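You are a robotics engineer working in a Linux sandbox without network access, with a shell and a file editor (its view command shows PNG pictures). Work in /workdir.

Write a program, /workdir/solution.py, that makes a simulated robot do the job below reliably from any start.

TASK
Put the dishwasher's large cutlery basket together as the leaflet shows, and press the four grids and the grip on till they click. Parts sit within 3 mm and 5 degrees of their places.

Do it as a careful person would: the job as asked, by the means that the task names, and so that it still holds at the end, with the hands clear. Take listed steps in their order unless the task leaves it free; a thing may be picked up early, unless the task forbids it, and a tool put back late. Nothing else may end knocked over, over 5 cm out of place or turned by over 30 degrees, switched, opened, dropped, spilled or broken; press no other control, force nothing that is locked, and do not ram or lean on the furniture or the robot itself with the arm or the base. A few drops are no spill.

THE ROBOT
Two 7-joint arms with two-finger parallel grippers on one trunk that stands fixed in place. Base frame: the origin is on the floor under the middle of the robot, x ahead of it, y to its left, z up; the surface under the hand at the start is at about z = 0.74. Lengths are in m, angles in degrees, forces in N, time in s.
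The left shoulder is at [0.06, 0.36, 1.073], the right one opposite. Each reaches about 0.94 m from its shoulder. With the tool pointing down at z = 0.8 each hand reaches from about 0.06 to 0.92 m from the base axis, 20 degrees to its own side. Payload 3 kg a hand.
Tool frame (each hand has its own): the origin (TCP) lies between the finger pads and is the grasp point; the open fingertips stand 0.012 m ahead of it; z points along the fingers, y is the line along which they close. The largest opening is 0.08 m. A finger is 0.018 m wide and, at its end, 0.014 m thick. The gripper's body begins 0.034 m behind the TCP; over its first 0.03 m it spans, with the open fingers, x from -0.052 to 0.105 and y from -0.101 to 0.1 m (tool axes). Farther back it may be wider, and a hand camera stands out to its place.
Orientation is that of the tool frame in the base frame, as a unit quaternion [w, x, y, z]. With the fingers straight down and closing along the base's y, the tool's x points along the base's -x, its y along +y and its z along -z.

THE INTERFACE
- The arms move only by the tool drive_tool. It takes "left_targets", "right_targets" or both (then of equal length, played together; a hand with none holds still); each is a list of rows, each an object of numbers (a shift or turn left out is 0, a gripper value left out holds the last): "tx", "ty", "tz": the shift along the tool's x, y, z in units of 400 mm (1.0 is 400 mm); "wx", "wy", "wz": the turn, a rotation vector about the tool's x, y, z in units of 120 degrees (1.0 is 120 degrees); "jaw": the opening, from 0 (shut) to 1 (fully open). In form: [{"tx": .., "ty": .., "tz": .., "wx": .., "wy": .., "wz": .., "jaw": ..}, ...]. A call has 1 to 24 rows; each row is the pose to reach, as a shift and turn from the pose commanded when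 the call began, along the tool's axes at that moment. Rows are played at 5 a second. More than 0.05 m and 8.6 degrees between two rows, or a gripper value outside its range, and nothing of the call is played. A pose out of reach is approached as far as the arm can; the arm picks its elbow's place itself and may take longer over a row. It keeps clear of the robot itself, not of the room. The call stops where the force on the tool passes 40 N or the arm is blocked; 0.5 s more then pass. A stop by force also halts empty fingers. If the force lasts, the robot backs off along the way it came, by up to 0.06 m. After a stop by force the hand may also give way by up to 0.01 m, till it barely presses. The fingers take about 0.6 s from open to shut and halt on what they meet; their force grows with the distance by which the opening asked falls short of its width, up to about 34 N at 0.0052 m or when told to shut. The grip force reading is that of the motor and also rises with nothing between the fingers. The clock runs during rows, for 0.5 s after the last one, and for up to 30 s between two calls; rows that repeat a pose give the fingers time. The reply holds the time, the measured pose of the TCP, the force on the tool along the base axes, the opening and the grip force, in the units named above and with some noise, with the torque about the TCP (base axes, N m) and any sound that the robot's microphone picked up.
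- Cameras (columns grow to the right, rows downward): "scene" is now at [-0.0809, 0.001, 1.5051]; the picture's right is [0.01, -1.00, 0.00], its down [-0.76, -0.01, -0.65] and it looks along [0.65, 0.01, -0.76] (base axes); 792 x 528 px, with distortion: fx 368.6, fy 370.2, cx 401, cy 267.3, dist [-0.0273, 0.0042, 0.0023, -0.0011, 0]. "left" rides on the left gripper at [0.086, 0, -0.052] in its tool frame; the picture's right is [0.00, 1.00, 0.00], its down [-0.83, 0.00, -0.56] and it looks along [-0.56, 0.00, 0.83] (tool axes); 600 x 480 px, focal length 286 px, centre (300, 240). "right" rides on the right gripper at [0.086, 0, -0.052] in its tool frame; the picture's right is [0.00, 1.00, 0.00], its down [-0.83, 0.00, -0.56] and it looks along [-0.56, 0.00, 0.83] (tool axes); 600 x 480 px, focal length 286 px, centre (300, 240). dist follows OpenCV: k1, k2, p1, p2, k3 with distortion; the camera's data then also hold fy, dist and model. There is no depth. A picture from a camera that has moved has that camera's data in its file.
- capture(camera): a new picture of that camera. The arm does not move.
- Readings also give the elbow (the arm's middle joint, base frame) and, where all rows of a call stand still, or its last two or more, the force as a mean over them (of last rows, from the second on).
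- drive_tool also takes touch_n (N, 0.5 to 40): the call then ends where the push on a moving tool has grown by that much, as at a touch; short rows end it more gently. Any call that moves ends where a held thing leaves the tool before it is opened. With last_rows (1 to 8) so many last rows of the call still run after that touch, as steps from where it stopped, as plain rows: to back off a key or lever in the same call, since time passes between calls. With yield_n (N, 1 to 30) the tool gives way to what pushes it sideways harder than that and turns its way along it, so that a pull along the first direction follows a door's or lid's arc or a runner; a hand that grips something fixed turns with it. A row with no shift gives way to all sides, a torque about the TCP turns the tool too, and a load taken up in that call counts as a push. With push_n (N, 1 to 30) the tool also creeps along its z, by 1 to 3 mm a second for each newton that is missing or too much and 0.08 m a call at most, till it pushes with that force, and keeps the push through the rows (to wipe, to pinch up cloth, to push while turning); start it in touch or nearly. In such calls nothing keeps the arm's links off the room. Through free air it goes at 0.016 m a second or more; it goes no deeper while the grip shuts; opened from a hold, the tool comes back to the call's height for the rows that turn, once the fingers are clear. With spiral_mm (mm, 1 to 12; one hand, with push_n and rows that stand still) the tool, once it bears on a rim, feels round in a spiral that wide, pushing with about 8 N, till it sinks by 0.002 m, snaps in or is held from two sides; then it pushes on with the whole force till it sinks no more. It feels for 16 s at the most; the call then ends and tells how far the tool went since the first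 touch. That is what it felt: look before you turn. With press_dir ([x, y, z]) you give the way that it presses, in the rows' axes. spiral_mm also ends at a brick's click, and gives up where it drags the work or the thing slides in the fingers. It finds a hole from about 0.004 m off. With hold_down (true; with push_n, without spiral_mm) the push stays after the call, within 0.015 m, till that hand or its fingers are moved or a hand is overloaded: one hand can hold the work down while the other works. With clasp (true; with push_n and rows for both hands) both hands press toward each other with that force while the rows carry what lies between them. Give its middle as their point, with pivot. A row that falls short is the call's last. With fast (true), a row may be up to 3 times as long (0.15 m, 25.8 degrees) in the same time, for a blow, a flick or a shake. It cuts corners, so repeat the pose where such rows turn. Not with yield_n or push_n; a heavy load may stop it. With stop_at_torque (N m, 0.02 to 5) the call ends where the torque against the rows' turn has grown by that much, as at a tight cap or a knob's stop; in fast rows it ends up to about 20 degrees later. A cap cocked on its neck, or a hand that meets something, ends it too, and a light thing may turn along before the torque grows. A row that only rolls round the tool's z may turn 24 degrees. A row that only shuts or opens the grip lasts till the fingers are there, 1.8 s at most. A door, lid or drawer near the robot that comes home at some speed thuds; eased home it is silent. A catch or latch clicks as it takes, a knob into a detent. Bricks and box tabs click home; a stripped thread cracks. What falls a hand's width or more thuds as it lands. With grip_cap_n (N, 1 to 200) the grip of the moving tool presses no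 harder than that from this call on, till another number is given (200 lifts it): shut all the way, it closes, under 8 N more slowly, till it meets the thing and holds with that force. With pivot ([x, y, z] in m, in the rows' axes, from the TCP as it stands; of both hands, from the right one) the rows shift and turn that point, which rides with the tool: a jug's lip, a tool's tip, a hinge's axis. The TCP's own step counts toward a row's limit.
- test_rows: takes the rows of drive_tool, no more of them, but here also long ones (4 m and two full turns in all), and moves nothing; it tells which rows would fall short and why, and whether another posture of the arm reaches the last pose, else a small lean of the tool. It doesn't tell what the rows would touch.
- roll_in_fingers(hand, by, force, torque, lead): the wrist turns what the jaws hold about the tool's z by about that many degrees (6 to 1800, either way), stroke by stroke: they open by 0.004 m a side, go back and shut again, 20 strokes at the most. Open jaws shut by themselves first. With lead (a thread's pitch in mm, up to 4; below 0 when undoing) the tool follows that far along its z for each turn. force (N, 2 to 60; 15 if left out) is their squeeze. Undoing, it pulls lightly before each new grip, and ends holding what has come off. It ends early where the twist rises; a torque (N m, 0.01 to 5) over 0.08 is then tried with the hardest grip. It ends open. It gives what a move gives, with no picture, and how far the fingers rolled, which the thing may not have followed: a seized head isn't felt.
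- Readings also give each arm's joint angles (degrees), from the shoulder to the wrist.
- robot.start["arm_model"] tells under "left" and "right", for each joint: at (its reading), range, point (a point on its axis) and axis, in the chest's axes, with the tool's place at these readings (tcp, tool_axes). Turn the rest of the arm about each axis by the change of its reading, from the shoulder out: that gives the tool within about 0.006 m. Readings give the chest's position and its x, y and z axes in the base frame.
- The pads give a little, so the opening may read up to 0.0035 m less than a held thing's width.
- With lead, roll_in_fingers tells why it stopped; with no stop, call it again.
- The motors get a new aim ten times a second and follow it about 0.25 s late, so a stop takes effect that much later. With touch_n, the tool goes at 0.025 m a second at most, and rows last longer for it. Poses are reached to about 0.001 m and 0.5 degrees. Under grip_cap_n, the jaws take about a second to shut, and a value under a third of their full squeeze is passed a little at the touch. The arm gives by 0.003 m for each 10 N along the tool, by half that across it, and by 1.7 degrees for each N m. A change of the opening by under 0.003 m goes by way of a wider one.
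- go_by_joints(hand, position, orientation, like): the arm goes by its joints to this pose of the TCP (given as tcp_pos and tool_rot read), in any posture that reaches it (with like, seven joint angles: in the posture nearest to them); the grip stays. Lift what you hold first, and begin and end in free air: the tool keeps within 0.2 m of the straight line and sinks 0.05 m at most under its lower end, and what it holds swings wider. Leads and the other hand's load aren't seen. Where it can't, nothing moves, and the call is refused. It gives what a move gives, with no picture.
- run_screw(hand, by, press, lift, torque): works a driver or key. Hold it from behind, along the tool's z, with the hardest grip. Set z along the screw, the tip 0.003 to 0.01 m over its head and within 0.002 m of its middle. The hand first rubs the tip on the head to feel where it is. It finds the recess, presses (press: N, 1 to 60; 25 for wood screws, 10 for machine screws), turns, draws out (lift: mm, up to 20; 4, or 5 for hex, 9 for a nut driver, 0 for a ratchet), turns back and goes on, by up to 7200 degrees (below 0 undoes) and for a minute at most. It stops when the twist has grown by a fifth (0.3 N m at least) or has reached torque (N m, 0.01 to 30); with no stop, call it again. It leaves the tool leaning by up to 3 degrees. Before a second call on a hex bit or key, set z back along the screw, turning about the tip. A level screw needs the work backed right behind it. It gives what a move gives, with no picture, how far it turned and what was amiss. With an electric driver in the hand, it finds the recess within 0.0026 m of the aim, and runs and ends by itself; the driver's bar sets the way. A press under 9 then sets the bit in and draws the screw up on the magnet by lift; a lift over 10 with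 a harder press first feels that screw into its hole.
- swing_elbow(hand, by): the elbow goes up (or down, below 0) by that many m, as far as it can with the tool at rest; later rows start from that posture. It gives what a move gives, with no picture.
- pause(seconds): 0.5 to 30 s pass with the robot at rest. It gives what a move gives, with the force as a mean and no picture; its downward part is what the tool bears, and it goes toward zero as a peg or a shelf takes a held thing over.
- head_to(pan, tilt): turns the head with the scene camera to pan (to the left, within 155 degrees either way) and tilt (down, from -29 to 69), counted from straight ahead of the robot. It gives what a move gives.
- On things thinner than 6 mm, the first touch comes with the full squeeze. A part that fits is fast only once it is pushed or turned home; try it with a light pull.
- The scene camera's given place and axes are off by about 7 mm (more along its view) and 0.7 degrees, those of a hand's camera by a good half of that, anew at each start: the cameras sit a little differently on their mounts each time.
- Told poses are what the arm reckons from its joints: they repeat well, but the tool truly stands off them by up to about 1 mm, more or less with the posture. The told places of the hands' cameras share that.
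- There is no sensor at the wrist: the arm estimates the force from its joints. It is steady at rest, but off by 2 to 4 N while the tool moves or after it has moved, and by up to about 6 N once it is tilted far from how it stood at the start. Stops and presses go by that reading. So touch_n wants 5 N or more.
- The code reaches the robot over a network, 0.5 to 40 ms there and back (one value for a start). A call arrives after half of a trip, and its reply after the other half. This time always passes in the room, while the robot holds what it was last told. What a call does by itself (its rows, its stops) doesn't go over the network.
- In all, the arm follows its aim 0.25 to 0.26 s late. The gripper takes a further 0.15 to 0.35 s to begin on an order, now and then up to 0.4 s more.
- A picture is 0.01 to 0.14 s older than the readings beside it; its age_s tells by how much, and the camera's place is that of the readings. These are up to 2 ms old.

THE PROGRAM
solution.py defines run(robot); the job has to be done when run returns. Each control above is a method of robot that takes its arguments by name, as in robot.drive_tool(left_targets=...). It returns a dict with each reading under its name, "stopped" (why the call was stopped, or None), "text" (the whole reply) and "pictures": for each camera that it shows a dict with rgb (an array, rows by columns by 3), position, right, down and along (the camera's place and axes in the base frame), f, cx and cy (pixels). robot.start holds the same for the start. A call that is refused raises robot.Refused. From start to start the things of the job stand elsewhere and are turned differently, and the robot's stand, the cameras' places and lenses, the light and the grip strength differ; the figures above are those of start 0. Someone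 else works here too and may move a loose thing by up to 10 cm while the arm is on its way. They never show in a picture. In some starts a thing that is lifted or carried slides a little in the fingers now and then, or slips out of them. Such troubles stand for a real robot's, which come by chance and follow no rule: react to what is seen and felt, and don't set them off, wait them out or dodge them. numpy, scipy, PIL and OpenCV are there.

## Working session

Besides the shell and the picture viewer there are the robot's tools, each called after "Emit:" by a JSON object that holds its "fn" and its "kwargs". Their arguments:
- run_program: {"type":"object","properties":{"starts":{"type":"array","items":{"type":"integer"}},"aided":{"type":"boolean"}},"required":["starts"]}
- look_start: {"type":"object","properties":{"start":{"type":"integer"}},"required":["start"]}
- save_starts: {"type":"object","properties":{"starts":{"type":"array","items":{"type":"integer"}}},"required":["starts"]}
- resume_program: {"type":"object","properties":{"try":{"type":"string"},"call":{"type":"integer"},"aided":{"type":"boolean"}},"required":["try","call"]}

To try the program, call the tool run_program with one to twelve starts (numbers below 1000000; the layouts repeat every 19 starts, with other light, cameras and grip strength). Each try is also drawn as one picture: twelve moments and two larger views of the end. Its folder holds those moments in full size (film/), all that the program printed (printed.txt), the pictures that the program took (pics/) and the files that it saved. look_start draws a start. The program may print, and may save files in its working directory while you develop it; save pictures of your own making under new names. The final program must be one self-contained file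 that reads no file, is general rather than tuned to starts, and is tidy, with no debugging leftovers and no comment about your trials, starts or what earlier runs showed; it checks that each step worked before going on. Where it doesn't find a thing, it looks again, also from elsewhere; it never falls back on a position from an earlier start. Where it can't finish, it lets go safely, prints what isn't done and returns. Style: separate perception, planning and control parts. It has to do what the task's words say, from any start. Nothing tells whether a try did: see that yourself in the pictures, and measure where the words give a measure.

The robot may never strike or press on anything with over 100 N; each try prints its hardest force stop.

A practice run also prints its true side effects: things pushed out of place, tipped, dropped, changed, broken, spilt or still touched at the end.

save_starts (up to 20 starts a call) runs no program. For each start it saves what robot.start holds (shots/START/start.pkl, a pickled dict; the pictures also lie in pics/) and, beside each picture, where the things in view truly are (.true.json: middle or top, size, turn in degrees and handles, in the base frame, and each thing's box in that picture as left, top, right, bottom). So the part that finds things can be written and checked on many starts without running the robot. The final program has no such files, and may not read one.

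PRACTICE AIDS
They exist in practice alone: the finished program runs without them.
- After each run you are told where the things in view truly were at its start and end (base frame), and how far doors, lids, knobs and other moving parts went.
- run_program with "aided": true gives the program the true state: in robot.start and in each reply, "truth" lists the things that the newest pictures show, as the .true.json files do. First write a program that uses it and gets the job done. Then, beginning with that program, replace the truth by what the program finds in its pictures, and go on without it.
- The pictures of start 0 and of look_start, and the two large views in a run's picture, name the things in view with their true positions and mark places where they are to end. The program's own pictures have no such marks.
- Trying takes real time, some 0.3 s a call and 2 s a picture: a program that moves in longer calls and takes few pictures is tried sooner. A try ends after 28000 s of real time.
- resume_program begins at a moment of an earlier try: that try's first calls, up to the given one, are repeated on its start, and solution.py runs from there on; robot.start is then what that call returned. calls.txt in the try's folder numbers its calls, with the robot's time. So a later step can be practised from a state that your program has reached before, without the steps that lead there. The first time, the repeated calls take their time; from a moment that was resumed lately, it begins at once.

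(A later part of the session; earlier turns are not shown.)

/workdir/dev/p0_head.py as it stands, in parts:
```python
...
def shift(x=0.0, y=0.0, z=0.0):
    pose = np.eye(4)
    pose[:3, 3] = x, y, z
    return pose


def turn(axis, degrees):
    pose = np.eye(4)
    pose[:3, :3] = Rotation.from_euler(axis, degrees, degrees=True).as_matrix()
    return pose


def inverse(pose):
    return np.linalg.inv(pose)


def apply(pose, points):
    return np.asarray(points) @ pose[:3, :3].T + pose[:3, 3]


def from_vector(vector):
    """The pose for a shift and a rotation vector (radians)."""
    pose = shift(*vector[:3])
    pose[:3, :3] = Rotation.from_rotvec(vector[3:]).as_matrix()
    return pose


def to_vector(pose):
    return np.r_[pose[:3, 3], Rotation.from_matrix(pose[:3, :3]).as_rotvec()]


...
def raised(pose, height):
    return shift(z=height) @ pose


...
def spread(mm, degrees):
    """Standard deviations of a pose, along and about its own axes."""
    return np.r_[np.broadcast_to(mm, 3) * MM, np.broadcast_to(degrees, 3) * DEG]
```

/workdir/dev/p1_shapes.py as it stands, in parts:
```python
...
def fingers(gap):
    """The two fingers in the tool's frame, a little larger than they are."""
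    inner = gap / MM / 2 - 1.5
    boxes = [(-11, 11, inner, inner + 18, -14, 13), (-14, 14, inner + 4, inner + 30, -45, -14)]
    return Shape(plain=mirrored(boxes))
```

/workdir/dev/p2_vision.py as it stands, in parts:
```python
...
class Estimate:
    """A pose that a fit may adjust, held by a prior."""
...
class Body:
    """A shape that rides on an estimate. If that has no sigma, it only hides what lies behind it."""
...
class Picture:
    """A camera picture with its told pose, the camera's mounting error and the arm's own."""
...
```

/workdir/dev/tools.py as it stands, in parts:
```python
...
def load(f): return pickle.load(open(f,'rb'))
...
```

```bash
cd /workdir; cat runs/005_start0/pics/$(ls runs/005_start0/pics | grep json | head -3 | tail -1); ls runs/005_start0/pics; python3 -c "
import pickle
s=pickle.load(open('shots/0/start.pkl','rb'))
for k,v in s.items():
    if k not in('pictures','text'): print(k,v)
print({k:v for k,v in s['pictures']['left'].items() if k!='rgb'})
"; cat dev/g3.py; grep -A0 -E "^---|large" truths.txt | paste - - | cut -c1-100
```

```text
{"position": [-0.0809, 0.001, 1.5051], "right": [0.0121, -0.9999, 0.0], "down": [-0.7563, -0.0092, -0.6542], "along": [0.6541, 0.0079, -0.7563], "f": 368.6, "cx": 401.0, "cy": 267.3, "fy": 370.2, "dist": [-0.0273, 0.0042, 0.0023, -0.0011, 0], "model": "radial", "age_s": 0.051}000_left.json
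000_left.png
000_right.json
000_right.png
000_scene.json
000_scene.png
045_left.json
045_left.png
047_left.json
047_left.png
049_left.json
049_left.png
052_left.json
052_left.png
055_left.json
055_left.png
058_right.json
058_right.png
059_right.json
059_right.png
stopped None
time 0.0
left_tcp_pos [0.6183, 0.2758, 1.0801]
left_tool_rot [0.0, 0.001, 1.0, 0.0]
left_contact_force [0.0, 0.0, 0.0]
left_ft_torque [0.0, 0.0, 0.0]
left_finger_gap 0.0801
left_grasp_force 0.1
left_joint angles [5.0, 2.6, 3.6, 114.0, -0.2, 63.5, 8.7]
left_elbow [0.1548, 0.3458, 1.385]
right_tcp_pos [0.5686, -0.1972, 1.0196]
right_tool_rot [0.001, -0.004, 1.0, -0.001]
right_contact_force [0.0, 0.0, 0.0]
right_ft_torque [0.0, 0.0, 0.0]
right_finger_gap 0.0801
right_grasp_force 0.0
right_joint angles [13.2, 0.9, 4.6, 125.4, -0.3, 53.6, 17.6]
right_elbow [0.1441, -0.334, 1.3881]
chest position [0.0001, -0.0001, 1.0729]
chest axes [[1.0, 0.0004, 0.0], [-0.0004, 1.0, 0.0], [0.0, 0.0, 1.0]]
head pan, tilt [0.7, 49.1]
arm_model {'left': {'at': [5.04, 2.57, 3.61, 113.98, -0.21, 63.47, 8.66], 'range': [[-164.0, 164.0], [-99.0, 99.0], [-164.0, 164.0], [6.0, 174.0], [-164.0, 164.0], [-33.0, 179.0], [-209.0, 119.0]], 'point': [[0.06, 0.36, 0.0], [0.06, 0.36, 0.0], [0.0741, 0.3588, 0.3157], [0.1556, 0.3463, 0.312], [0.5316, 0.2888, 0.2142], [0.5316, 0.2888, 0.2142], [0.6186, 0.2755, 0.1072]], 'axis': [[0.0, 0.0, -1.0], [0.0879, 0.9961, 0.0], [-0.0446, 0.0039, -0.999], [0.1505, 0.9886, -0.0028], [-0.8842, 0.1358, 0.4469], [0.152, 0.9884, 0.0004], [0.0002, -0.0004, 1.0]], 'slides': [False, False, False, False, False, False, False], 'tcp': [0.6185, 0.2756, 0.0072], 'tool_axes': [[-1.0, 0.0014, 0.0002], [0.0014, 1.0, 0.0004], [-0.0002, 0.0004, -1.0]]}, 'right': {'at': [13.2, 0.92, 4.59, 125.43, -0.26, 53.62, 17.61],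 'range': [[-164.0, 164.0], [-99.0, 99.0], [-164.0, 164.0], [6.0, 174.0], [-164.0, 164.0], [-33.0, 179.0], [-209.0, 119.0]], 'point': [[0.06, -0.36, 0.0], [0.06, -0.36, 0.0], [0.0649, -0.3588, 0.316], [0.1435, -0.3336, 0.3146], [0.4845, -0.224, 0.1535], [0.4845, -0.224, 0.1535], [0.5683, -0.1971, 0.0466]], 'axis': [[0.0, 0.0, 1.0], [-0.2284, 0.9736, 0.0], [0.0156, 0.0037, 0.9999], [-0.3056, 0.9522, 0.0013], [0.7667, 0.2469, -0.5927], [-0.3081, 0.9514, -0.0023], [0.0013, -0.002, -1.0]], 'slides': [False, False, False, False, False, False, False], 'tcp': [0.5685, -0.1973, -0.0534], 'tool_axes': [[-1.0, -0.0058, -0.0013], [-0.0058, 1.0, -0.002], [0.0013, -0.002, -1.0]]}}
{'position': array([0.5316, 0.2764, 1.1321]), 'right': array([0.0022, 1.    , 0.0013]), 'down': array([ 0.8272, -0.0026,  0.5618]), 'along': array([ 5.618e-01, -1.000e-04, -8.272e-01]), 'f': 286.5, 'cx': 300.0, 'cy': 240.0, 'age_s': 0.043}
from g2 import *
mp,T,sw=load('g2.pkl'); mount=Estimate(mp); mount.prior=np.eye(4)
pics=[Picture(load(D+n+'.pkl')['pic'],mount) for n in ['b_top','b_top2','b_end','b_obl','b_side']]
for p,s in zip(pics,sw): p.sway.pose=s; p.sway.sigma=spread(.4,.07)
mount.sigma=spread(4,.5)
B=Body(None,T,spread([2,2,1],[.05,.05,1]))
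par=tune(basket,dict(bs=6,be=6,z0=10,z1=6,bar=2.6),dict(bs=.25,be=.25,z0=.5,z1=.25,bar=.2),pics,[B],rounds=1)
B.shape=basket(**par); outs=fit(pics,[B],(2,2,1.5)); print(vec(mount.pose),vec(B.pose),B.support)
for p,o in zip(pics,outs): k=o.weights>.2; print(vec(p.sway.pose),np.median(abs(o.left_over[k])).round(2),np.median(o.misses()[o.free&k]).round(2))
pickle.dump((mount.pose,B.pose),open('g3.pkl','wb'))
mount.sigma=None
P={n:Picture(load(D+n+'.pkl')['pic'],mount) for n in ['w_front','w_obl','w_top','w_end','d_obl','d_obl2','d_top','d_side']}
def divider(w=29,t=1.5,b=6,bar=3.4,z0=6,z1=6,h=88): return Shape(lattice(bars(-w,w,5,b,bar),[(-t,t)],bars(0,h,4,(z0,z1),bar)),'white',3,lowest=26,creases=87)
def wall(w=108.5,t=2,b=6,bar=2.6,z0=6,z1=6,hx=31.5,leg=7,top=10,ht=2): return Shape(lattice(bars(-w,w,23,b,bar),[(-t,t)],bars(0,88,4,(z0,z1),bar))+mirrored([(hx-leg,hx,-ht,ht,88,128-top),(-hx,hx,-ht,ht,128-top,128)]),'dark',4,plain=mirrored([(31.7,35,0,7,0,87.9),(39,42.3,0,7,0,87.9)]),lowest=26,creases=87)
pl=list(P.values())
for p in pl: p.sway.sigma=spread(.15,.03)
Ds=[Body(divider(),shift(x,y,0.744)@turn('z',-87),spread([2,2,1],[1.5,.3,1])) for x,y in [(.626,.439),(.631,.329),(.721,.444),(.726,.334)]]
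W=Body(wall(),shift(.534,.379,0.744)@turn('z',-87),spread([2,2,1],[1.5,.3,1]))
outs=fit(pl,Ds+[W])
for b in Ds+[W]: print(vec(b.pose),b.support,b.count)
tune(divider,dict(w=29,t=1.5,b=6,bar=3.4,z0=6,z1=6),dict(w=.2,t=.1,b=.25,bar=.2,z0=.5,z1=.25),pl[4:],Ds,[Body(W.shape,W.pose)])
tune(wall,dict(w=108.5,t=2,b=6,bar=2.6,z0=6,z1=6,hx=31.5,leg=7,top=10,ht=2),dict(w=.25,t=.2,b=.25,bar=.2,z0=.5,z1=.25,hx=.25,leg=.5,top=.5,ht=.25),pl[:5],[W])
tile([overlay(outs,p,2) for p in (pl[0],pl[1],pl[4],pl[3])],2,'a')
--- 0	   large cutlery  [0.533, 0.048, 0.786] [0.224, 0.128, 0.092] -33.0 0 [0.74, 0.832] 
--	--- 1
   large cutlery  [0.536, 0.075, 0.786] [0.224, 0.128, 0.092] 9.0 0 [0.74, 0.832] 	--
--- 2	   large cutlery  [0.62, -0.025, 0.786] [0.224, 0.128, 0.092] -161.0 0 [0.74, 0.832] 
--	--- 3
   large cutlery  [0.622, 0.019, 0.786] [0.224, 0.128, 0.092] -36.0 0 [0.74, 0.832] 	--
--- 4	   large cutlery  [0.679, -0.015, 0.786] [0.224, 0.128, 0.092] -85.0 0 [0.74, 0.832] 
--	--- 5
   large cutlery  [0.463, 0.021, 0.786] [0.224, 0.128, 0.092] -24.0 0 [0.74, 0.832] 	--
--- 6	   large cutlery  [0.535, 0.018, 0.786] [0.224, 0.128, 0.092] -152.0 0 [0.74, 0.832] 
--	--- 7
   large cutlery  [0.65, -0.012, 0.786] [0.224, 0.128, 0.092] -119.0 0 [0.74, 0.832] 	--
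--- 8	   large cutlery  [0.702, -0.067, 0.786] [0.224, 0.128, 0.092] -81.0 0 [0.74, 0.832] 
--	--- 9
   large cutlery  [0.644, 0.096, 0.786] [0.224, 0.128, 0.092] -6.0 0 [0.74, 0.832] 	--
--- 10	   large cutlery  [0.755, 0.006, 0.786] [0.224, 0.128, 0.092] 97.0 0 [0.74, 0.832] 
--	--- 11
   large cutlery  [0.463, 0.083, 0.786] [0.224, 0.128, 0.092] 105.0 0 [0.74, 0.832] 	--
--- 12	   large cutlery  [0.75, 0.207, 0.786] [0.224, 0.128, 0.092] -68.0 0 [0.74, 0.832] 
--	--- 13
   large cutlery  [0.596, 0.09, 0.786] [0.224, 0.128, 0.092] -8.0 0 [0.74, 0.832] 	--
--- 14	   large cutlery  [0.645, 0.187, 0.786] [0.224, 0.128, 0.092] -93.0 0 [0.74, 0.832] 
--	--- 15
   large cutlery  [0.654, 0.111, 0.786] [0.224, 0.128, 0.092] -98.0 0 [0.74, 0.832] 	--
--- 16	   large cutlery  [0.504, 0.061, 0.786] [0.224, 0.128, 0.092] -149.0 0 [0.74, 0.832] 
--	--- 17
   large cutlery  [0.442, 0.047, 0.786] [0.224, 0.128, 0.092] 101.0 0 [0.74, 0.832] 	--
--- 18	   large cutlery  [0.545, 0.024, 0.786] [0.224, 0.128, 0.092] 113.0 0 [0.74, 0.832] 
```

```bash
cd /workdir/dev; cat > p3_planning.py <<'EOF'

# ======================================================================================
# Planning: reach, clearance, routes and viewpoints
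# ======================================================================================

SIDES = {"left": 1, "right": -1}
DOWN = turn("y", 180)       # fingers down, the camera on the robot's side of them


def tool_pose(place, yaw=0.0, pitch=0.0):
    """A tool pose; with a pitch the fingers point away from the camera's side."""
    return shift(*place) @ turn("z", yaw) @ turn("y", -pitch) @ DOWN


def heading(tool):
    """The yaw of a tool pose, without its lean."""
    rotation = (tool @ DOWN)[:3, :3]
    return np.arctan2(rotation[1, 0] - rotation[0, 1], rotation[0, 0] + rotation[1, 1]) / DEG


def posture(side, tool):
    """How far the wrist is from the shoulder, its bearing, and the tool's heading counted from that."""
    shoulder = np.array([0.06, 0.36 * SIDES[side], 1.073])
    flange = apply(tool, [0, 0, -0.207]) - shoulder
    outward = flange - tool[:3, 2] * (flange @ tool[:3, 2])
    stretch = np.linalg.norm(flange - 0.088 * outward / np.linalg.norm(outward))
    bearing = np.arctan2(flange[1], flange[0]) / DEG
    twist = (SIDES[side] * (heading(tool) - bearing) + 225) % 360 - 225
    return stretch, bearing, SIDES[side] * twist


def slack(side, tool):
    """How far (m) a pose lies inside the arm's reach; below 0 outside it."""
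    stretch, _, twist = posture(side, tool)
    return min(0.712 - stretch, stretch - 0.24, (150 - abs(SIDES[side] * twist + 45)) * 0.004)


def between(side, start, goal):
    """Poses from a start to a goal, in steps that the arm takes, turning the way that the wrist can."""
    yaws = [sum(posture(side, pose)[1:]) for pose in (start, goal)]
    leans = [to_vector(turn("z", -yaw) @ pose @ DOWN)[3:] for yaw, pose in zip(yaws, (start, goal))]
    ends = np.array([np.r_[pose[:3, 3], yaw * DEG, lean] for pose, yaw, lean in zip((start, goal), yaws, leans)])
    change = ends[1] - ends[0]
    steps = max(1, int(np.ceil(max(np.linalg.norm(change[:3]) / 0.035, np.linalg.norm(change[3:]) / (7.5 * DEG)))))
    return [shift(*row[:3]) @ turn("z", row[3] / DEG) @ from_vector(np.r_[0, 0, 0, row[4:]]) @ DOWN
            for row in np.linspace(*ends, steps + 1)[1:]]


def view_of(target, distance, yaw=0.0, pitch=0.0):
    """The tool pose from which the hand's camera looks straight at a point."""
    camera = tool_pose((0, 0, 0), yaw, pitch) @ CAMERA
    return tool_pose(np.asarray(target) - apply(camera, [0, 0, distance]), yaw, pitch)
EOF
cat > p4_control.py <<'EOF'

# ======================================================================================
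# Control: one arm with its gripper and its camera
# ======================================================================================

class Hand:
    def __init__(self, robot, side):
        self.robot, self.side = robot, side
        self.mount = Estimate(np.eye(4), spread(4, 0.6))
        self.read(robot.start)
        self.aim = self.pose        # the pose last commanded, which the rows count from

    def read(self, reply):
        self.pose = shift(*reply[f"{self.side}_tcp_pos"])
        self.pose[:3, :3] = Rotation.from_quat(np.roll(reply[f"{self.side}_tool_rot"], -1)).as_matrix()
        self.gap = reply[f"{self.side}_finger_gap"]
        self.force = np.array(reply[f"{self.side}_contact_force"])
        self.stopped, self.text = reply["stopped"], reply["text"]

    def drive(self, poses, gap=None, **options):
        """Play poses as rows. Tells whether they were played to their end."""
        for first in range(0, len(poses), 24):
            batch, rows = poses[first:first + 24], []
            for pose in batch:
                step = to_vector(inverse(self.aim) @ pose) / spread(400, 120)
                rows.append(dict(zip(("tx", "ty", "tz", "wx", "wy", "wz"), map(float, step))))
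                if gap is not None:
                    rows[-1]["jaw"] = gap / 0.08
            self.read(self.robot.drive_tool(**{f"{self.side}_targets": rows}, **options))
            miss = to_vector(inverse(batch[-1]) @ self.pose)
            if self.stopped or np.any(np.abs(miss) > spread(15, 3)):
                self.aim = self.pose
                return False
            self.aim = batch[-1]
        return True

    def move(self, *goals, gap=None, **options):
        """Go through the goals in straight lines."""
        poses = [self.aim]
        for goal in goals:
            poses += between(self.side, poses[-1], goal)
        return self.drive(poses[1:], gap, **options)

    def grip(self, gap, **options):
        self.drive([self.aim], gap, **options)

    def picture(self):
        data = self.robot.capture(camera=self.side)["pictures"][self.side]
        return Picture(data, self.mount, [Body(fingers(self.gap), Estimate(self.pose))])
EOF
cat > log.py <<'EOF'

# ---- dev logging ----
import pickle, time, sys
np.set_printoptions(precision=2,suppress=True,linewidth=200)
def vec(T): return to_vector(T)/spread(1,1)
_read=Hand.read
def _logread(self,reply):
    _read(self,reply)
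    extra=[l for l in reply['text'].split('\n') if not l.startswith(('left_','right_','time','chest','head pan')) and 'joints allow' not in l]
    if reply['time']>0: print('   [%s t=%.1f p=%s F=%s gap=%.1f %s]'%(self.side[0],reply['time'],np.round(self.pose[:3,3]*1000,1),self.force,self.gap*1000,self.stopped or ''),*extra)
Hand.read=_logread
EOF
cat > e5.py <<'EOF'
def snap(h,name):
    r=h.robot.capture(camera=h.side); pickle.dump(dict(pic=r['pictures'][h.side],pose=h.pose,truth=r.get('truth')),open(name+'.pkl','wb'))
    return Picture(r['pictures'][h.side],h.mount,[Body(fingers(h.gap),Estimate(h.pose))])
def run(robot):
    L,R=Hand(robot,'left'),Hand(robot,'right')
    L.mount=Estimate(np.array(ML)); R.mount=Estimate(np.array(MR))
    B=Body(BASKET.shape,Estimate(np.array(BP),spread([3,3,.5],[.1,.1,2])))
    R.move(view_of([0.533,0.048,0.85],0.33,50,35))
    W0=shift(.534,.379,.744)@turn('z',-87)
    g=shift(z=.124)@DOWN
    L.move(raised(W0@g,.06),gap=.03); L.move(W0@g); L.grip(0)
    L.move(raised(W0@g,.12))
    hold=inverse(g)
    seat=lambda: B.pose@shift(z=.004)
    L.move(raised(seat()@g,.11)); L.move(raised(seat()@g,.095))
    def measure(tag):
        nonlocal hold
        pl,pr=snap(L,tag+'_l'),snap(R,tag+'_r'); pr.sway.sigma=spread(1.5,.3)
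        W=Body(WALL.shape,Estimate(L.pose@hold,spread([3,1,3],[1,2,1])))
        B.estimate.prior=B.estimate.pose
        fit([pl,pr],[B,W]); hold=inverse(L.pose)@W.pose
        print(tag,'basket',vec(B.pose),round(B.support,2),'wall in basket',vec(inverse(seat())@W.pose),round(W.support,2),'in hand',vec(g@hold),'sway',vec(pr.sway.pose),'err',W.estimate.error/spread(1,1))
    measure('a')
    for k,(dx,dy) in enumerate([(0,0),(1,0),(2,0),(-1,0),(0,2),(0,3.5),(0,0)]):
        print('TRY',dx,dy)
        tgt=seat()@shift(dx*MM,dy*MM)@inverse(hold)
        L.move(raised(tgt,.093))
        print('   at',vec(inverse(seat())@L.pose@hold))
        ok=L.move(raised(tgt,.06 if k<6 else -.002),touch_n=8)
        print('   at',vec(inverse(seat())@L.pose@hold),ok)
        if k<6:
            L.move(raised(tgt,.095)); measure('t%d'%k)
    measure('in')
    L.grip(.03); L.move(raised(L.pose,.08)); 
    pl,pr=snap(L,'end_l'),snap(R,'end_r'); pr.sway.sigma=spread(1.5,.3)
    W=Body(WALL.shape,Estimate(seat(),spread([3,1,3],[1,2,1]))); fit([pl,pr],[B,W]); print('end',vec(inverse(seat())@W.pose),W.support)
EOF
cat > mk.sh <<'EOF'
#!/bin/bash
# mk.sh extra...: solution.py = p*.py + extras
cd /workdir/dev; cat p[0-9]_*.py "$@" > ../solution.py; python3 -c "compile(open('/workdir/solution.py').read(),'s','exec')"
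EOF
chmod +x mk.sh
python3 - <<'EOF'
import pickle
ml,bp=pickle.load(open('g3.pkl','rb')); mr,_=pickle.load(open('g4.pkl','rb'))
open('c0.py','w').write('ML=%r\nMR=%r\nBP=%r\n'%(ml.tolist(),mr.tolist(),bp.tolist()))
EOF
./mk.sh log.py c0.py e5.py
```

```text
(no output)
```

Emit:
{"fn": "run_program", "kwargs": {"starts": [0], "aided": true}}

```text
start 0: the program ran to its end; ended at 41 s after 47 calls; force stops 0; side effects: none; picture: runs/007_start0/film.png
truly, at the start (base frame, m): large cutlery basket middle [0.533, 0.048, 0.786], turned -33.0 degrees; handle wall middle [0.534, 0.379, 0.808], turned -87.0 degrees; small divider middle [0.626, 0.439, 0.788], turned -87.0 degrees; small divider middle [0.631, 0.329, 0.788], turned -87.0 degrees; small divider middle [0.721, 0.444, 0.788], turned -87.0 degrees; small divider middle [0.726, 0.334, 0.788], turned -87.0 degrees; spoon grid middle [0.77, -0.174, 0.756], turned -93.0 degrees; spoon grid middle [0.688, -0.294, 0.756], turned 169.0 degrees; spoon grid middle [0.619, -0.386, 0.756], turned -7.0 degrees; spoon grid middle [0.489, -0.346, 0.756], turned 5.0 degrees; handle grip middle [0.799, -0.321, 0.752], turned 29.0 degrees; parts tray middle [0.677, -0.327, 0.746], turned -89.0 degrees; parts tray middle [0.639, 0.385, 0.754], turned -87.0 degrees
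truly, at the end (base frame, m): large cutlery basket middle [0.531, 0.052, 0.786], turned -33.0 degrees; handle wall middle [0.531, 0.052, 0.808], turned -33.0 degrees; small divider middle [0.626, 0.439, 0.788], turned -87.0 degrees; small divider middle [0.631, 0.329, 0.788], turned -87.0 degrees; small divider middle [0.721, 0.444, 0.788], turned -87.0 degrees; small divider middle [0.726, 0.334, 0.788], turned -87.0 degrees; spoon grid middle [0.77, -0.174, 0.756], turned -93.0 degrees; spoon grid middle [0.688, -0.294, 0.756], turned 169.0 degrees; spoon grid middle [0.619, -0.386, 0.756], turned -7.0 degrees; spoon grid middle [0.489, -0.346, 0.756], turned 5.0 degrees; handle grip middle [0.799, -0.321, 0.752], turned 29.0 degrees; cutlery basket leaflet middle [0.922, 0.047, 0.873], turned -89.0 degrees; parts tray middle [0.639, 0.385, 0.754], turned -87.0 degrees; parts tray middle [0.677, -0.327, 0.746], turned -89.0 degrees
in hand [ 2.96  1.56 -0.94  0.48 -2.29 -0.01] sway [ 0.83 -0.75 -0.2   0.43 -0.12  0.14] err [0.17 0.2  0.18 0.1  0.13 0.1 ]
TRY 0 2
   [l t=26.8 p=[533.6  50.3 962. ] F=[ 1.9 -1.7  2.1] gap=3.2 ]
   at [-0.64  2.42 93.71  0.    0.43  0.04]
   [l t=28.6 p=[533.3  50.7 929.2] F=[ 1.6 -1.1  0.8] gap=3.2 ]
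   at [-1.21  2.47 60.91  0.    0.43  0.04] True
   [l t=29.4 p=[532.8  51.1 963.6] F=[ 1.2 -2.1  0.5] gap=3.2 ]
t4 basket [531.68  51.89 739.64   0.18  -0.18 -33.11] 0.64 wall in basket [-0.38  0.51 95.73 -0.38  0.26  0.11] 0.72 in hand [ 3.81  0.85 -0.18  0.15 -2.52 -0.01] sway [ 0.76 -0.65 -0.51  0.38 -0.14  0.06] err [0.15 0.18 0.19 0.09 0.13 0.09]
TRY 0 3.5
   [l t=30.4 p=[534.   54.1 961.5] F=[ 1.3 -2.3  0. ] gap=3.2 ]
   at [-1.3   4.62 93.63  0.06  0.39  0.1 ]
   [l t=31.7 p=[534.6  53.6 955.7] F=[1.  0.  3.6] gap=3.2 stopped in row 1 (left hand): the force on the tool changed by as much as was asked; the commanded pose now lies on the row's line, as far along as the tool got] stopped in row 1 (left hand): the force on the tool changed by as much as was asked; the commanded pose now lies on the row's line, as far along as the tool got
   at [ 0.56  4.32 87.81 -0.03 -0.12  0.1 ] False
   [l t=32.4 p=[533.4  53.1 963. ] F=[ 1.6 -1.5  1.4] gap=3.2 ]
t5 basket [531.71  51.79 739.54   0.18  -0.2  -33.09] 0.65 wall in basket [-1.82  5.13 95.19  0.89  0.74 -0.01] 0.72 in hand [ 3.67  2.03 -0.25  0.81 -2.37 -0.04] sway [ 0.6  -0.71 -0.33  0.33 -0.13  0.2 ] err [0.15 0.19 0.18 0.09 0.12 0.09]
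TRY 0 0
   [l t=33.4 p=[531.4  50.4 960.9] F=[ 1.5 -0.9 -0.4] gap=3.2 ]
   at [-1.43  0.65 93.07  0.37  0.46  0.04]
   [l t=38.0 p=[530.8  50.6 867.9] F=[ 0.3 -1.   2.7] gap=3.2 stopped in row 3 (left hand): the force on the tool changed by as much as was asked; the commanded pose now lies on the row's line, as far along as the tool got] stopped in row 3 (left hand): the force on the tool changed by as much as was asked; the commanded pose now lies on the row's line, as far along as the tool got
   at [-1.72  0.02  0.07  0.33  0.21  0.04] False
in basket [530.12  52.64 739.87   0.22  -0.08 -33.15] 0.54 wall in basket [-2.8  -0.18 -4.75 -0.64  1.49  1.7 ] 0.21 in hand [ 1.    1.72 -4.85 -0.2  -0.96  1.54] sway [ 0.8  -0.85 -1.03  0.3  -0.12  0.19] err [0.24 0.46 0.29 0.21 0.19 0.15]
   [l t=39.5 p=[530.9  51.6 868. ] F=[ 0.1 -1.1  2.6] gap=30.4 ]
   [l t=40.7 p=[531.5  52.5 948.3] F=[ 0.7 -3.5  2.8] gap=30.4 ]
end [-0.79 -1.54 -2.82  0.69  0.52 -0.09] 0.2674772036474164
```

```bash
cd /workdir; cat runs/007_start0/printed.txt | cut -c1-260
```

```text
   [r t=2.6 p=[ 399.7 -110.6  974.6] F=[-1.3 -0.6 -0.6] gap=80.1 ]
   [l t=5.5 p=[534.4 378.4 928.1] F=[-0.1 -1.3  0.5] gap=30.4 ]
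   [l t=6.4 p=[533.9 378.5 868.8] F=[ 0.8 -2.6  1.5] gap=30.4 ]
   [l t=7.6 p=[533.9 378.9 868.4] F=[ 1.8 -1.7  1.1] gap=3.2 ]
   [l t=8.9 p=[533.7 378.7 988.3] F=[-0.2 -2.1 -1.2] gap=3.2 ]
   [l t=11.4 p=[532.   47.9 977.6] F=[ 0.3 -0.7 -2.2] gap=3.2 ]
   [l t=12.2 p=[532.4  47.9 962.7] F=[ 3.1 -0.7 -0.6] gap=3.2 ]
a basket [532.02  49.08 739.5    0.04  -0.1  -33.16] 0.67 wall in basket [-0.61  0.48 94.25  0.23  0.08  0.16] 0.72 in hand [-1.72  1.15 -0.94  0.3  -0.01 -0.  ] sway [ 1.11 -0.93 -0.69  0.38 -0.14  0.1 ] err [0.15 0.2  0.17 0.09 0.12 0.1 ]
TRY 0 0
   [l t=13.1 p=[533.5  48.  961.4] F=[ 0.5  0.7 -0.7] gap=3.2 ]
   at [ 0.25  1.16 92.95  0.23  0.08  0.16]
   [l t=15.0 p=[533.4  47.2 928.6] F=[ 0.2 -0.1  0.4] gap=3.2 ]
   at [ 0.55  0.4  60.15  0.23  0.08  0.16] True
   [l t=15.9 p=[532.9  47.5 964.1] F=[ 0.7  0.  -0.6] gap=3.2 ]
t0 basket [532.34  49.2  739.54   0.1   -0.16 -33.01] 0.65 wall in basket [-0.19  0.34 95.52  0.12  0.18  0.13] 0.73 in hand [-1.56  1.29 -1.05  0.29 -0.06  0.11] sway [ 0.87 -0.61 -0.53  0.41 -0.1   0.14] err [0.16 0.18 0.17 0.08 0.12 0.1 ]
TRY 1 0
   [l t=16.8 p=[534.2  46.3 961.2] F=[ 1.7 -0.9  1.2] gap=3.2 ]
   at [ 1.55  0.04 92.61  0.12  0.18  0.13]
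   [l t=18.7 p=[534.1  46.5 928.5] F=[ 1.9 -0.7  0.1] gap=3.2 ]
   at [ 1.29  0.07 59.91  0.12  0.18  0.13] True
   [l t=19.4 p=[534.2  47.1 963.2] F=[ 0.8 -0.3  0.8] gap=3.2 ]
t1 basket [533.46  48.29 739.54   0.09  -0.23 -32.98] 0.65 wall in basket [-0.18  0.42 95.01  0.08  0.14  0.07] 0.71 in hand [-1.54  0.82 -0.65  0.27 -0.17  0.08] sway [ 1.03 -0.65 -0.71  0.43 -0.15  0.02] err [0.15 0.2  0.17 0.09 0.12 0.1 ]
TRY 2 0
   [l t=20.4 p=[536.1  45.9 961.3] F=[0.3 0.  2. ] gap=3.2 ]
   at [ 2.3   0.51 93.1   0.12  0.03  0.07]
   [l t=21.6 p=[536.7  45.3 953.8] F=[ 0.8  0.3 -0.9] gap=3.2 stopped in row 1 (left hand): the force on the tool changed by as much as was asked; the commanded pose now lies on the row's line, as far along as the tool got] stopped in row 1 (left hand): the fo
   at [ 4.04 -0.19 85.59 -0.12 -0.4   0.07] False
   [l t=22.4 p=[535.9  46.4 964. ] F=[ 2.  -0.3  0.3] gap=3.2 ]
t2 basket [533.33  48.66 739.54   0.13  -0.22 -33.  ] 0.66 wall in basket [ 6.34  1.16 95.94  0.32 -1.97 -0.06] 0.71 in hand [ 3.36  1.55 -0.49  0.6  -2.47 -0.07] sway [ 1.11 -0.63 -0.66  0.44 -0.13  0.08] err [0.15 0.19 0.17 0.08 0.12 0.09]
TRY -1 0
   [l t=23.3 p=[533.   48.2 961.8] F=[ 2.1 -1.8  1.8] gap=3.2 ]
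   at [-1.9   0.7  93.75  0.14  0.25 -0.07]
   [l t=25.1 p=[533.2  48.5 928.8] F=[ 1.5 -1.   0.3] gap=3.2 ]
   at [-2.    0.95 60.75  0.14  0.25 -0.07] True
   [l t=25.9 p=[533.   48.1 963.4] F=[ 0.9 -2.4  0.7] gap=3.2 ]
t3 basket [531.6   50.27 739.33   0.14  -0.23 -33.05] 0.66 wall in basket [ 0.06  0.25 95.12  0.    0.43  0.04] 0.71 in hand [ 2.96  1.56 -0.94  0.48 -2.29 -0.01] sway [ 0.83 -0.75 -0.2   0.43 -0.12  0.14] err [0.17 0.2  0.18 0.1  0.13 0.1 ]
TRY 0 2
   [l t=26.8 p=[533.6  50.3 962. ] F=[ 1.9 -1.7  2.1] gap=3.2 ]
   at [-0.64  2.42 93.71  0.    0.43  0.04]
   [l t=28.6 p=[533.3  50.7 929.2] F=[ 1.6 -1.1  0.8] gap=3.2 ]
   at [-1.21  2.47 60.91  0.    0.43  0.04] True
   [l t=29.4 p=[532.8  51.1 963.6] F=[ 1.2 -2.1  0.5] gap=3.2 ]
t4 basket [531.68  51.89 739.64   0.18  -0.18 -33.11] 0.64 wall in basket [-0.38  0.51 95.73 -0.38  0.26  0.11] 0.72 in hand [ 3.81  0.85 -0.18  0.15 -2.52 -0.01] sway [ 0.76 -0.65 -0.51  0.38 -0.14  0.06] err [0.15 0.18 0.19 0.09 0.13 0.09]
TRY 0 3.5
   [l t=30.4 p=[534.   54.1 961.5] F=[ 1.3 -2.3  0. ] gap=3.2 ]
   at [-1.3   4.62 93.63  0.06  0.39  0.1 ]
   [l t=31.7 p=[534.6  53.6 955.7] F=[1.  0.  3.6] gap=3.2 stopped in row 1 (left hand): the force on the tool changed by as much as was asked; the commanded pose now lies on the row's line, as far along as the tool got] stopped in row 1 (left hand): the force
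   at [ 0.56  4.32 87.81 -0.03 -0.12  0.1 ] False
   [l t=32.4 p=[533.4  53.1 963. ] F=[ 1.6 -1.5  1.4] gap=3.2 ]
t5 basket [531.71  51.79 739.54   0.18  -0.2  -33.09] 0.65 wall in basket [-1.82  5.13 95.19  0.89  0.74 -0.01] 0.72 in hand [ 3.67  2.03 -0.25  0.81 -2.37 -0.04] sway [ 0.6  -0.71 -0.33  0.33 -0.13  0.2 ] err [0.15 0.19 0.18 0.09 0.12 0.09]
TRY 0 0
   [l t=33.4 p=[531.4  50.4 960.9] F=[ 1.5 -0.9 -0.4] gap=3.2 ]
   at [-1.43  0.65 93.07  0.37  0.46  0.04]
   [l t=38.0 p=[530.8  50.6 867.9] F=[ 0.3 -1.   2.7] gap=3.2 stopped in row 3 (left hand): the force on the tool changed by as much as was asked; the commanded pose now lies on the row's line, as far along as the tool got] stopped in row 3 (left hand): the fo
   at [-1.72  0.02  0.07  0.33  0.21  0.04] False
in basket [530.12  52.64 739.87   0.22  -0.08 -33.15] 0.54 wall in basket [-2.8  -0.18 -4.75 -0.64  1.49  1.7 ] 0.21 in hand [ 1.    1.72 -4.85 -0.2  -0.96  1.54] sway [ 0.8  -0.85 -1.03  0.3  -0.12  0.19] err [0.24 0.46 0.29 0.21 0.19 0.15]
   [l t=39.5 p=[530.9  51.6 868. ] F=[ 0.1 -1.1  2.6] gap=30.4 ]
   [l t=40.7 p=[531.5  52.5 948.3] F=[ 0.7 -3.5  2.8] gap=30.4 ]
end [-0.79 -1.54 -2.82  0.69  0.52 -0.09] 0.2674772036474164
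```

View /workdir/runs/007_start0/film.png

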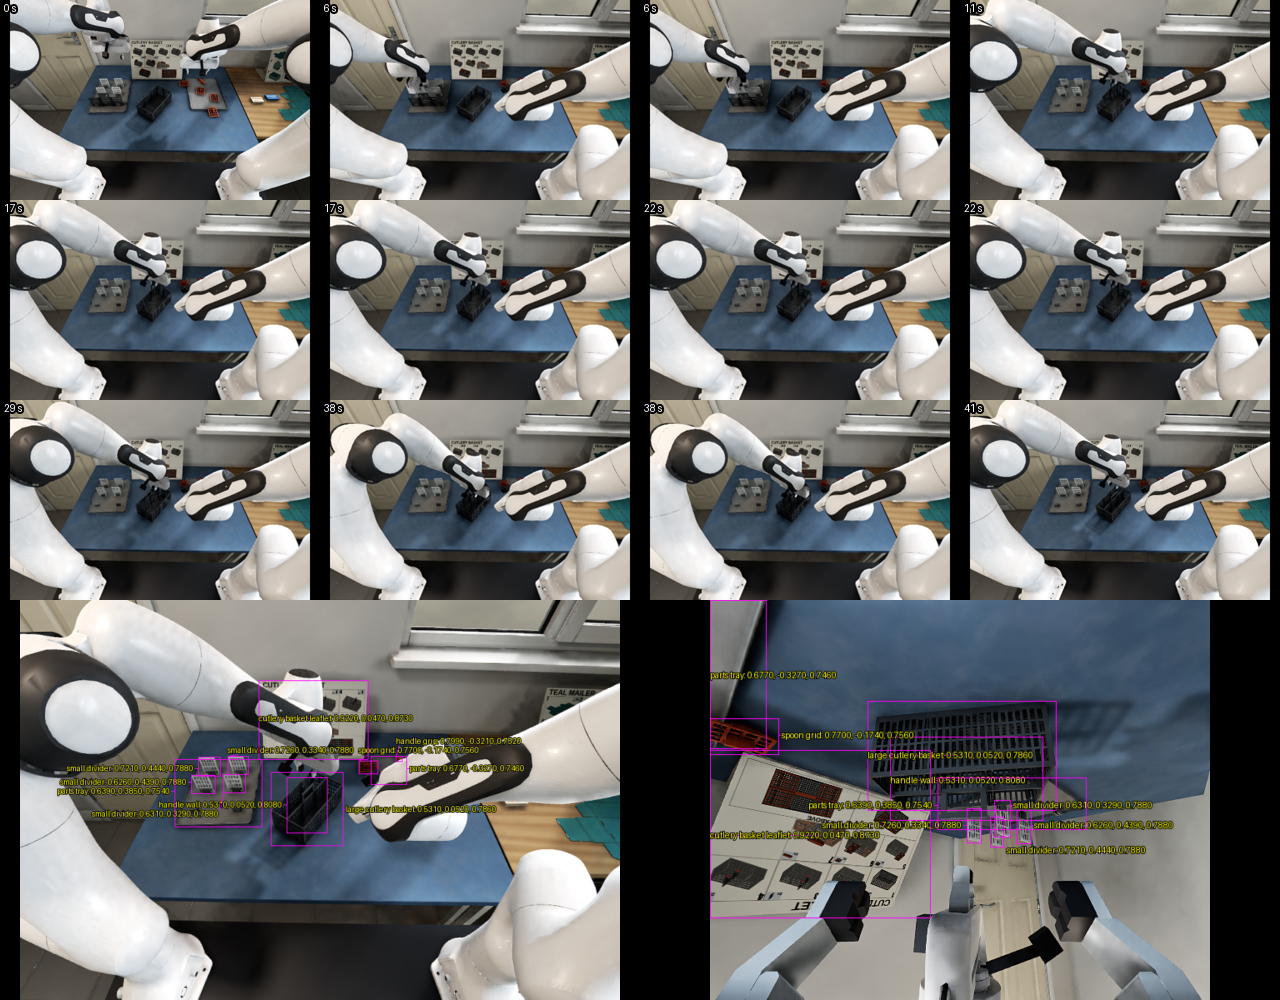

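```bash
cd /workdir/dev; tail -3 ../runs/007_start0/calls.txt | cut -c1-200
cat > e6.py <<'EOF'
def snap(h,name):
    r=h.robot.capture(camera=h.side); pickle.dump(dict(pic=r['pictures'][h.side],pose=h.pose,truth=r.get('truth')),open(name+'.pkl','wb'))
    return Picture(r['pictures'][h.side],h.mount,[Body(fingers(h.gap),Estimate(h.pose))])
def run(robot):
    if 'left_tcp_pos' not in robot.start: robot.start=robot.pause(seconds=.5)
    L,R=Hand(robot,'left'),Hand(robot,'right')
    L.mount=Estimate(np.array(ML)); R.mount=Estimate(np.array(MR))
    B=Body(BASKET.shape,Estimate(shift(.531,.052,.7396)@turn('z',-33.1),spread([3,3,.5],[.1,.1,2])))
    WW=Body(WALL.shape,B.estimate,shift(z=.004))
    g=shift(z=.084)@DOWN
    for n,(px,py,sx,sy,flip) in enumerate([(.631,.329,-37,-31.5,90),(.626,.439,-37,31.5,-90),(.726,.334,37,-31.5,90),(.721,.444,37,31.5,90)]):
        L.move(raised(L.pose,1.0-L.pose[2,3]))
        D0=shift(px,py,.744)@turn('z',-87)
        L.move(raised(D0@g,.15),gap=.03); L.move(raised(D0@g,.05)); 
        p=snap(L,'d%d_pre'%n); b=Body(DIVIDER.shape,Estimate(D0,spread([3,3,.5],[1,.3,2]))); fit([p],[b]); print('pre',vec(inverse(D0)@b.pose),b.support,b.count)
        L.move(D0@g); L.grip(0)
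        L.move(raised(D0@g,.16))
        hold=inverse(g)
        seat=lambda: B.pose@shift(sx*MM,sy*MM,.004)@turn('z',flip)
        if n==0: R.move(view_of([0.533,0.048,0.87],0.33,20,25))
        L.move(raised(seat()@g,.16)); L.move(raised(seat()@g,.095))
        def measure(tag):
            nonlocal hold
            pl,pr=snap(L,'d%d_'%n+tag+'_l'),snap(R,'d%d_'%n+tag+'_r'); pr.sway.sigma=spread(1.5,.3)
            W=Body(DIVIDER.shape,Estimate(L.pose@hold,spread([3,1,3],[1,2,1])))
            B.estimate.prior=B.estimate.pose
            fit([pl,pr],[B,WW,W]); hold=inverse(L.pose)@W.pose
            print(tag,'basket',vec(B.pose),round(B.support,2),'part in seat',vec(inverse(seat())@W.pose),round(W.support,2),'in hand',vec(g@hold),'sway',vec(pr.sway.pose),'err',W.estimate.error/spread(1,1))
        measure('a')
        tries=[(0,0),(1,0),(2,0),(-1,0),(-2,0),(0,2),(0,3.5),(0,0)] if n==0 else [(0,0)]
        for k,(dx,dy) in enumerate(tries):
            last=k==len(tries)-1
            print('TRY',dx,dy)
            tgt=seat()@shift(dx*MM,dy*MM)@inverse(hold)
            L.move(raised(tgt,.093))
            print('   at',vec(inverse(seat())@L.pose@hold))
            ok=L.move(raised(tgt,.06 if not last else .013 if n!=2 else -.002),touch_n=7)
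            print('   at',vec(inverse(seat())@L.pose@hold),ok)
            if not last:
                L.move(raised(tgt,.095)); measure('t%d'%k)
        L.grip(.02); L.move(raised(L.pose,.03))
        pl,pr=snap(L,'d%d_end_l'%n),snap(R,'d%d_end_r'%n); pr.sway.sigma=spread(1.5,.3)
        W=Body(DIVIDER.shape,Estimate(seat(),spread([1,1,5],[1,1,1]))); fit([pl,pr],[B,WW,W]); print('end',vec(inverse(seat())@W.pose),W.support,W.count)
        L.grip(0); L.move(seat()@shift(z=.098)@DOWN,touch_n=7); print('tip over top',vec(inverse(seat())@L.pose)[2]-100)
    L.move(raised(L.pose,.1))
EOF
./mk.sh log.py c0.py e6.py
```

```text
45 40.7 s drive_tool
46 40.7 s capture
47 40.7 s capture
```

Emit:
{"fn": "resume_program", "kwargs": {"try": "007_start0", "call": 45, "aided": true}}

```text
start 0: the program ran to its end; ended at 161 s after 113 calls; force stops 0; side effects: none; picture: runs/008_start0/film.png
truly, at the start (base frame, m): large cutlery basket middle [0.533, 0.048, 0.786], turned -33.0 degrees; handle wall middle [0.534, 0.379, 0.808], turned -87.0 degrees; small divider middle [0.626, 0.439, 0.788], turned -87.0 degrees; small divider middle [0.631, 0.329, 0.788], turned -87.0 degrees; small divider middle [0.721, 0.444, 0.788], turned -87.0 degrees; small divider middle [0.726, 0.334, 0.788], turned -87.0 degrees; spoon grid middle [0.77, -0.174, 0.756], turned -93.0 degrees; spoon grid middle [0.688, -0.294, 0.756], turned 169.0 degrees; spoon grid middle [0.619, -0.386, 0.756], turned -7.0 degrees; spoon grid middle [0.489, -0.346, 0.756], turned 5.0 degrees; handle grip middle [0.799, -0.321, 0.752], turned 29.0 degrees; parts tray middle [0.677, -0.327, 0.746], turned -89.0 degrees; parts tray middle [0.639, 0.385, 0.754], turned -87.0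 degrees
truly, at the end (base frame, m): large cutlery basket middle [0.531, 0.053, 0.786], turned -33.0 degrees; handle wall middle [0.531, 0.054, 0.808], turned -33.0 degrees; small divider middle [0.517, 0.1, 0.788], turned -123.0 degrees; small divider middle [0.483, 0.047, 0.788], turned 57.0 degrees; small divider middle [0.58, 0.06, 0.788], turned 57.0 degrees; small divider middle [0.545, 0.007, 0.788], turned 58.0 degrees; spoon grid middle [0.77, -0.174, 0.756], turned -93.0 degrees; spoon grid middle [0.688, -0.294, 0.756], turned 169.0 degrees; spoon grid middle [0.619, -0.386, 0.756], turned -7.0 degrees; handle grip middle [0.799, -0.321, 0.752], turned 29.0 degrees; cutlery basket leaflet middle [0.922, 0.047, 0.873], turned -89.0 degrees; parts tray middle [0.638, 0.385, 0.754], turned -87.0 degrees; parts tray middle [0.677, -0.327, 0.746], turned -89.0 degrees
 0.38  1.38  0.06  0.19 -0.34] sway [ 0.29  0.17 -0.05  0.37 -0.09  0.28] err [0.2  0.07 0.22 0.07 0.14 0.13]
TRY 0 0
   [l t=124.5 p=[543.7   6.1 920. ] F=[ 1.5 -1.3  2.1] gap=2.4 ]
   at [ 0.64  0.89 93.04  0.09  0.23  0.03]
   [l t=129.1 p=[544.    5.4 827. ] F=[ 1.5 -4.  -0.3] gap=2.4 stopped in row 3 (left hand): the force on the tool changed by as much as was asked; the commanded pose now lies on the row's line, as far along as the tool got] stopped in row 3 (left hand): the force on the tool changed by as much as was asked; the commanded pose now lies on the row's line, as far along as the tool got
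   at [-0.02  0.01  0.04 -0.01  0.28 -0.12] False
   [l t=130.2 p=[544.    5.4 827. ] F=[ 1.2 -1.6 -0.1] gap=19.6 ]
   [l t=131.0 p=[544.1   5.7 856.6] F=[-0.6 -1.1  0. ] gap=19.6 ]
end [ 0.49 -0.76  0.08 -0.51 -0.32  0.92] 0.8333333333333334 170
   [l t=132.3 p=[543.8   5.6 856.8] F=[ 2.2 -0.5  0.4] gap=0.0 ]
   [l t=133.4 p=[542.9   5.8 843.9] F=[ 1.7 -2.4  4.1] gap=0.0 ]
tip over top -0.9234137953160371
   [l t=135.4 p=[542.9   6.3 999.9] F=[ 3.1 -1.7  1.4] gap=0.0 ]
   [l t=140.0 p=[720.2 444.1 978.5] F=[ 0.1 -2.4  2.8] gap=30.1 ]
   [l t=141.1 p=[720. 444. 878.] F=[ 0.9 -2.2  2.3] gap=30.1 ]
pre [ 0.16 -0.12  0.07 -0.05  0.   -0.33] 0.946969696969697 125
   [l t=142.1 p=[719.6 444.3 828.4] F=[ 1.2 -0.6  1.3] gap=30.1 ]
   [l t=143.4 p=[719.9 444.5 828.2] F=[ 3.1 -1.2  0.3] gap=2.4 ]
   [l t=145.0 p=[720.6 444.1 988. ] F=[-0.9 -0.6  0.1] gap=2.4 ]
   [l t=149.5 p=[578.1  58.4 988.5] F=[0.6 0.4 0.6] gap=2.4 ]
   [l t=150.4 p=[577.6  58.4 923.6] F=[ 2.3 -2.6  0.4] gap=2.4 ]
a basket [530.04  52.51 740.1    0.04   0.09 -33.36] 0.72 part in seat [-0.23  1.32 95.29  0.26  0.78 -0.65] 0.73 in hand [ 0.26  0.41 -0.26  0.2   0.73 -0.72] sway [-0.    0.12 -0.34  0.38 -0.12  0.32] err [0.46 0.06 0.27 0.06 0.29 0.12]
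TRY 0 0
   [l t=151.4 p=[577.7  57.3 921.6] F=[ 1.6 -0.2  2.1] gap=2.4 ]
   at [ 0.1   0.37 93.3   0.08 -0.03 -0.23]
   [l t=155.1 p=[577.7  57.7 840.9] F=[ 2.  -0.6  1.6] gap=2.4 ]
   at [ 0.28  0.53 12.6   0.14  0.07 -0.13] True
   [l t=156.1 p=[577.7  57.8 841.4] F=[ 0.2 -1.2  1.8] gap=20.3 ]
   [l t=156.8 p=[578.   58.7 870.9] F=[ 1.2 -0.7  0.9] gap=20.3 ]
end [-0.97  0.03  1.11 -0.18 -0.26 -0.06] 0.8490566037735849 135
   [l t=158.1 p=[577.9  58.1 871. ] F=[ 2.2 -2.6  1.6] gap=0.0 ]
   [l t=159.8 p=[578.8  59.4 844. ] F=[-0.1  0.1  5.5] gap=0.0 ]
tip over top -0.15560856126685962
   [l t=161.0 p=[578.3  59.1 943.9] F=[ 1.  -0.1 -1.1] gap=0.0 ]
```

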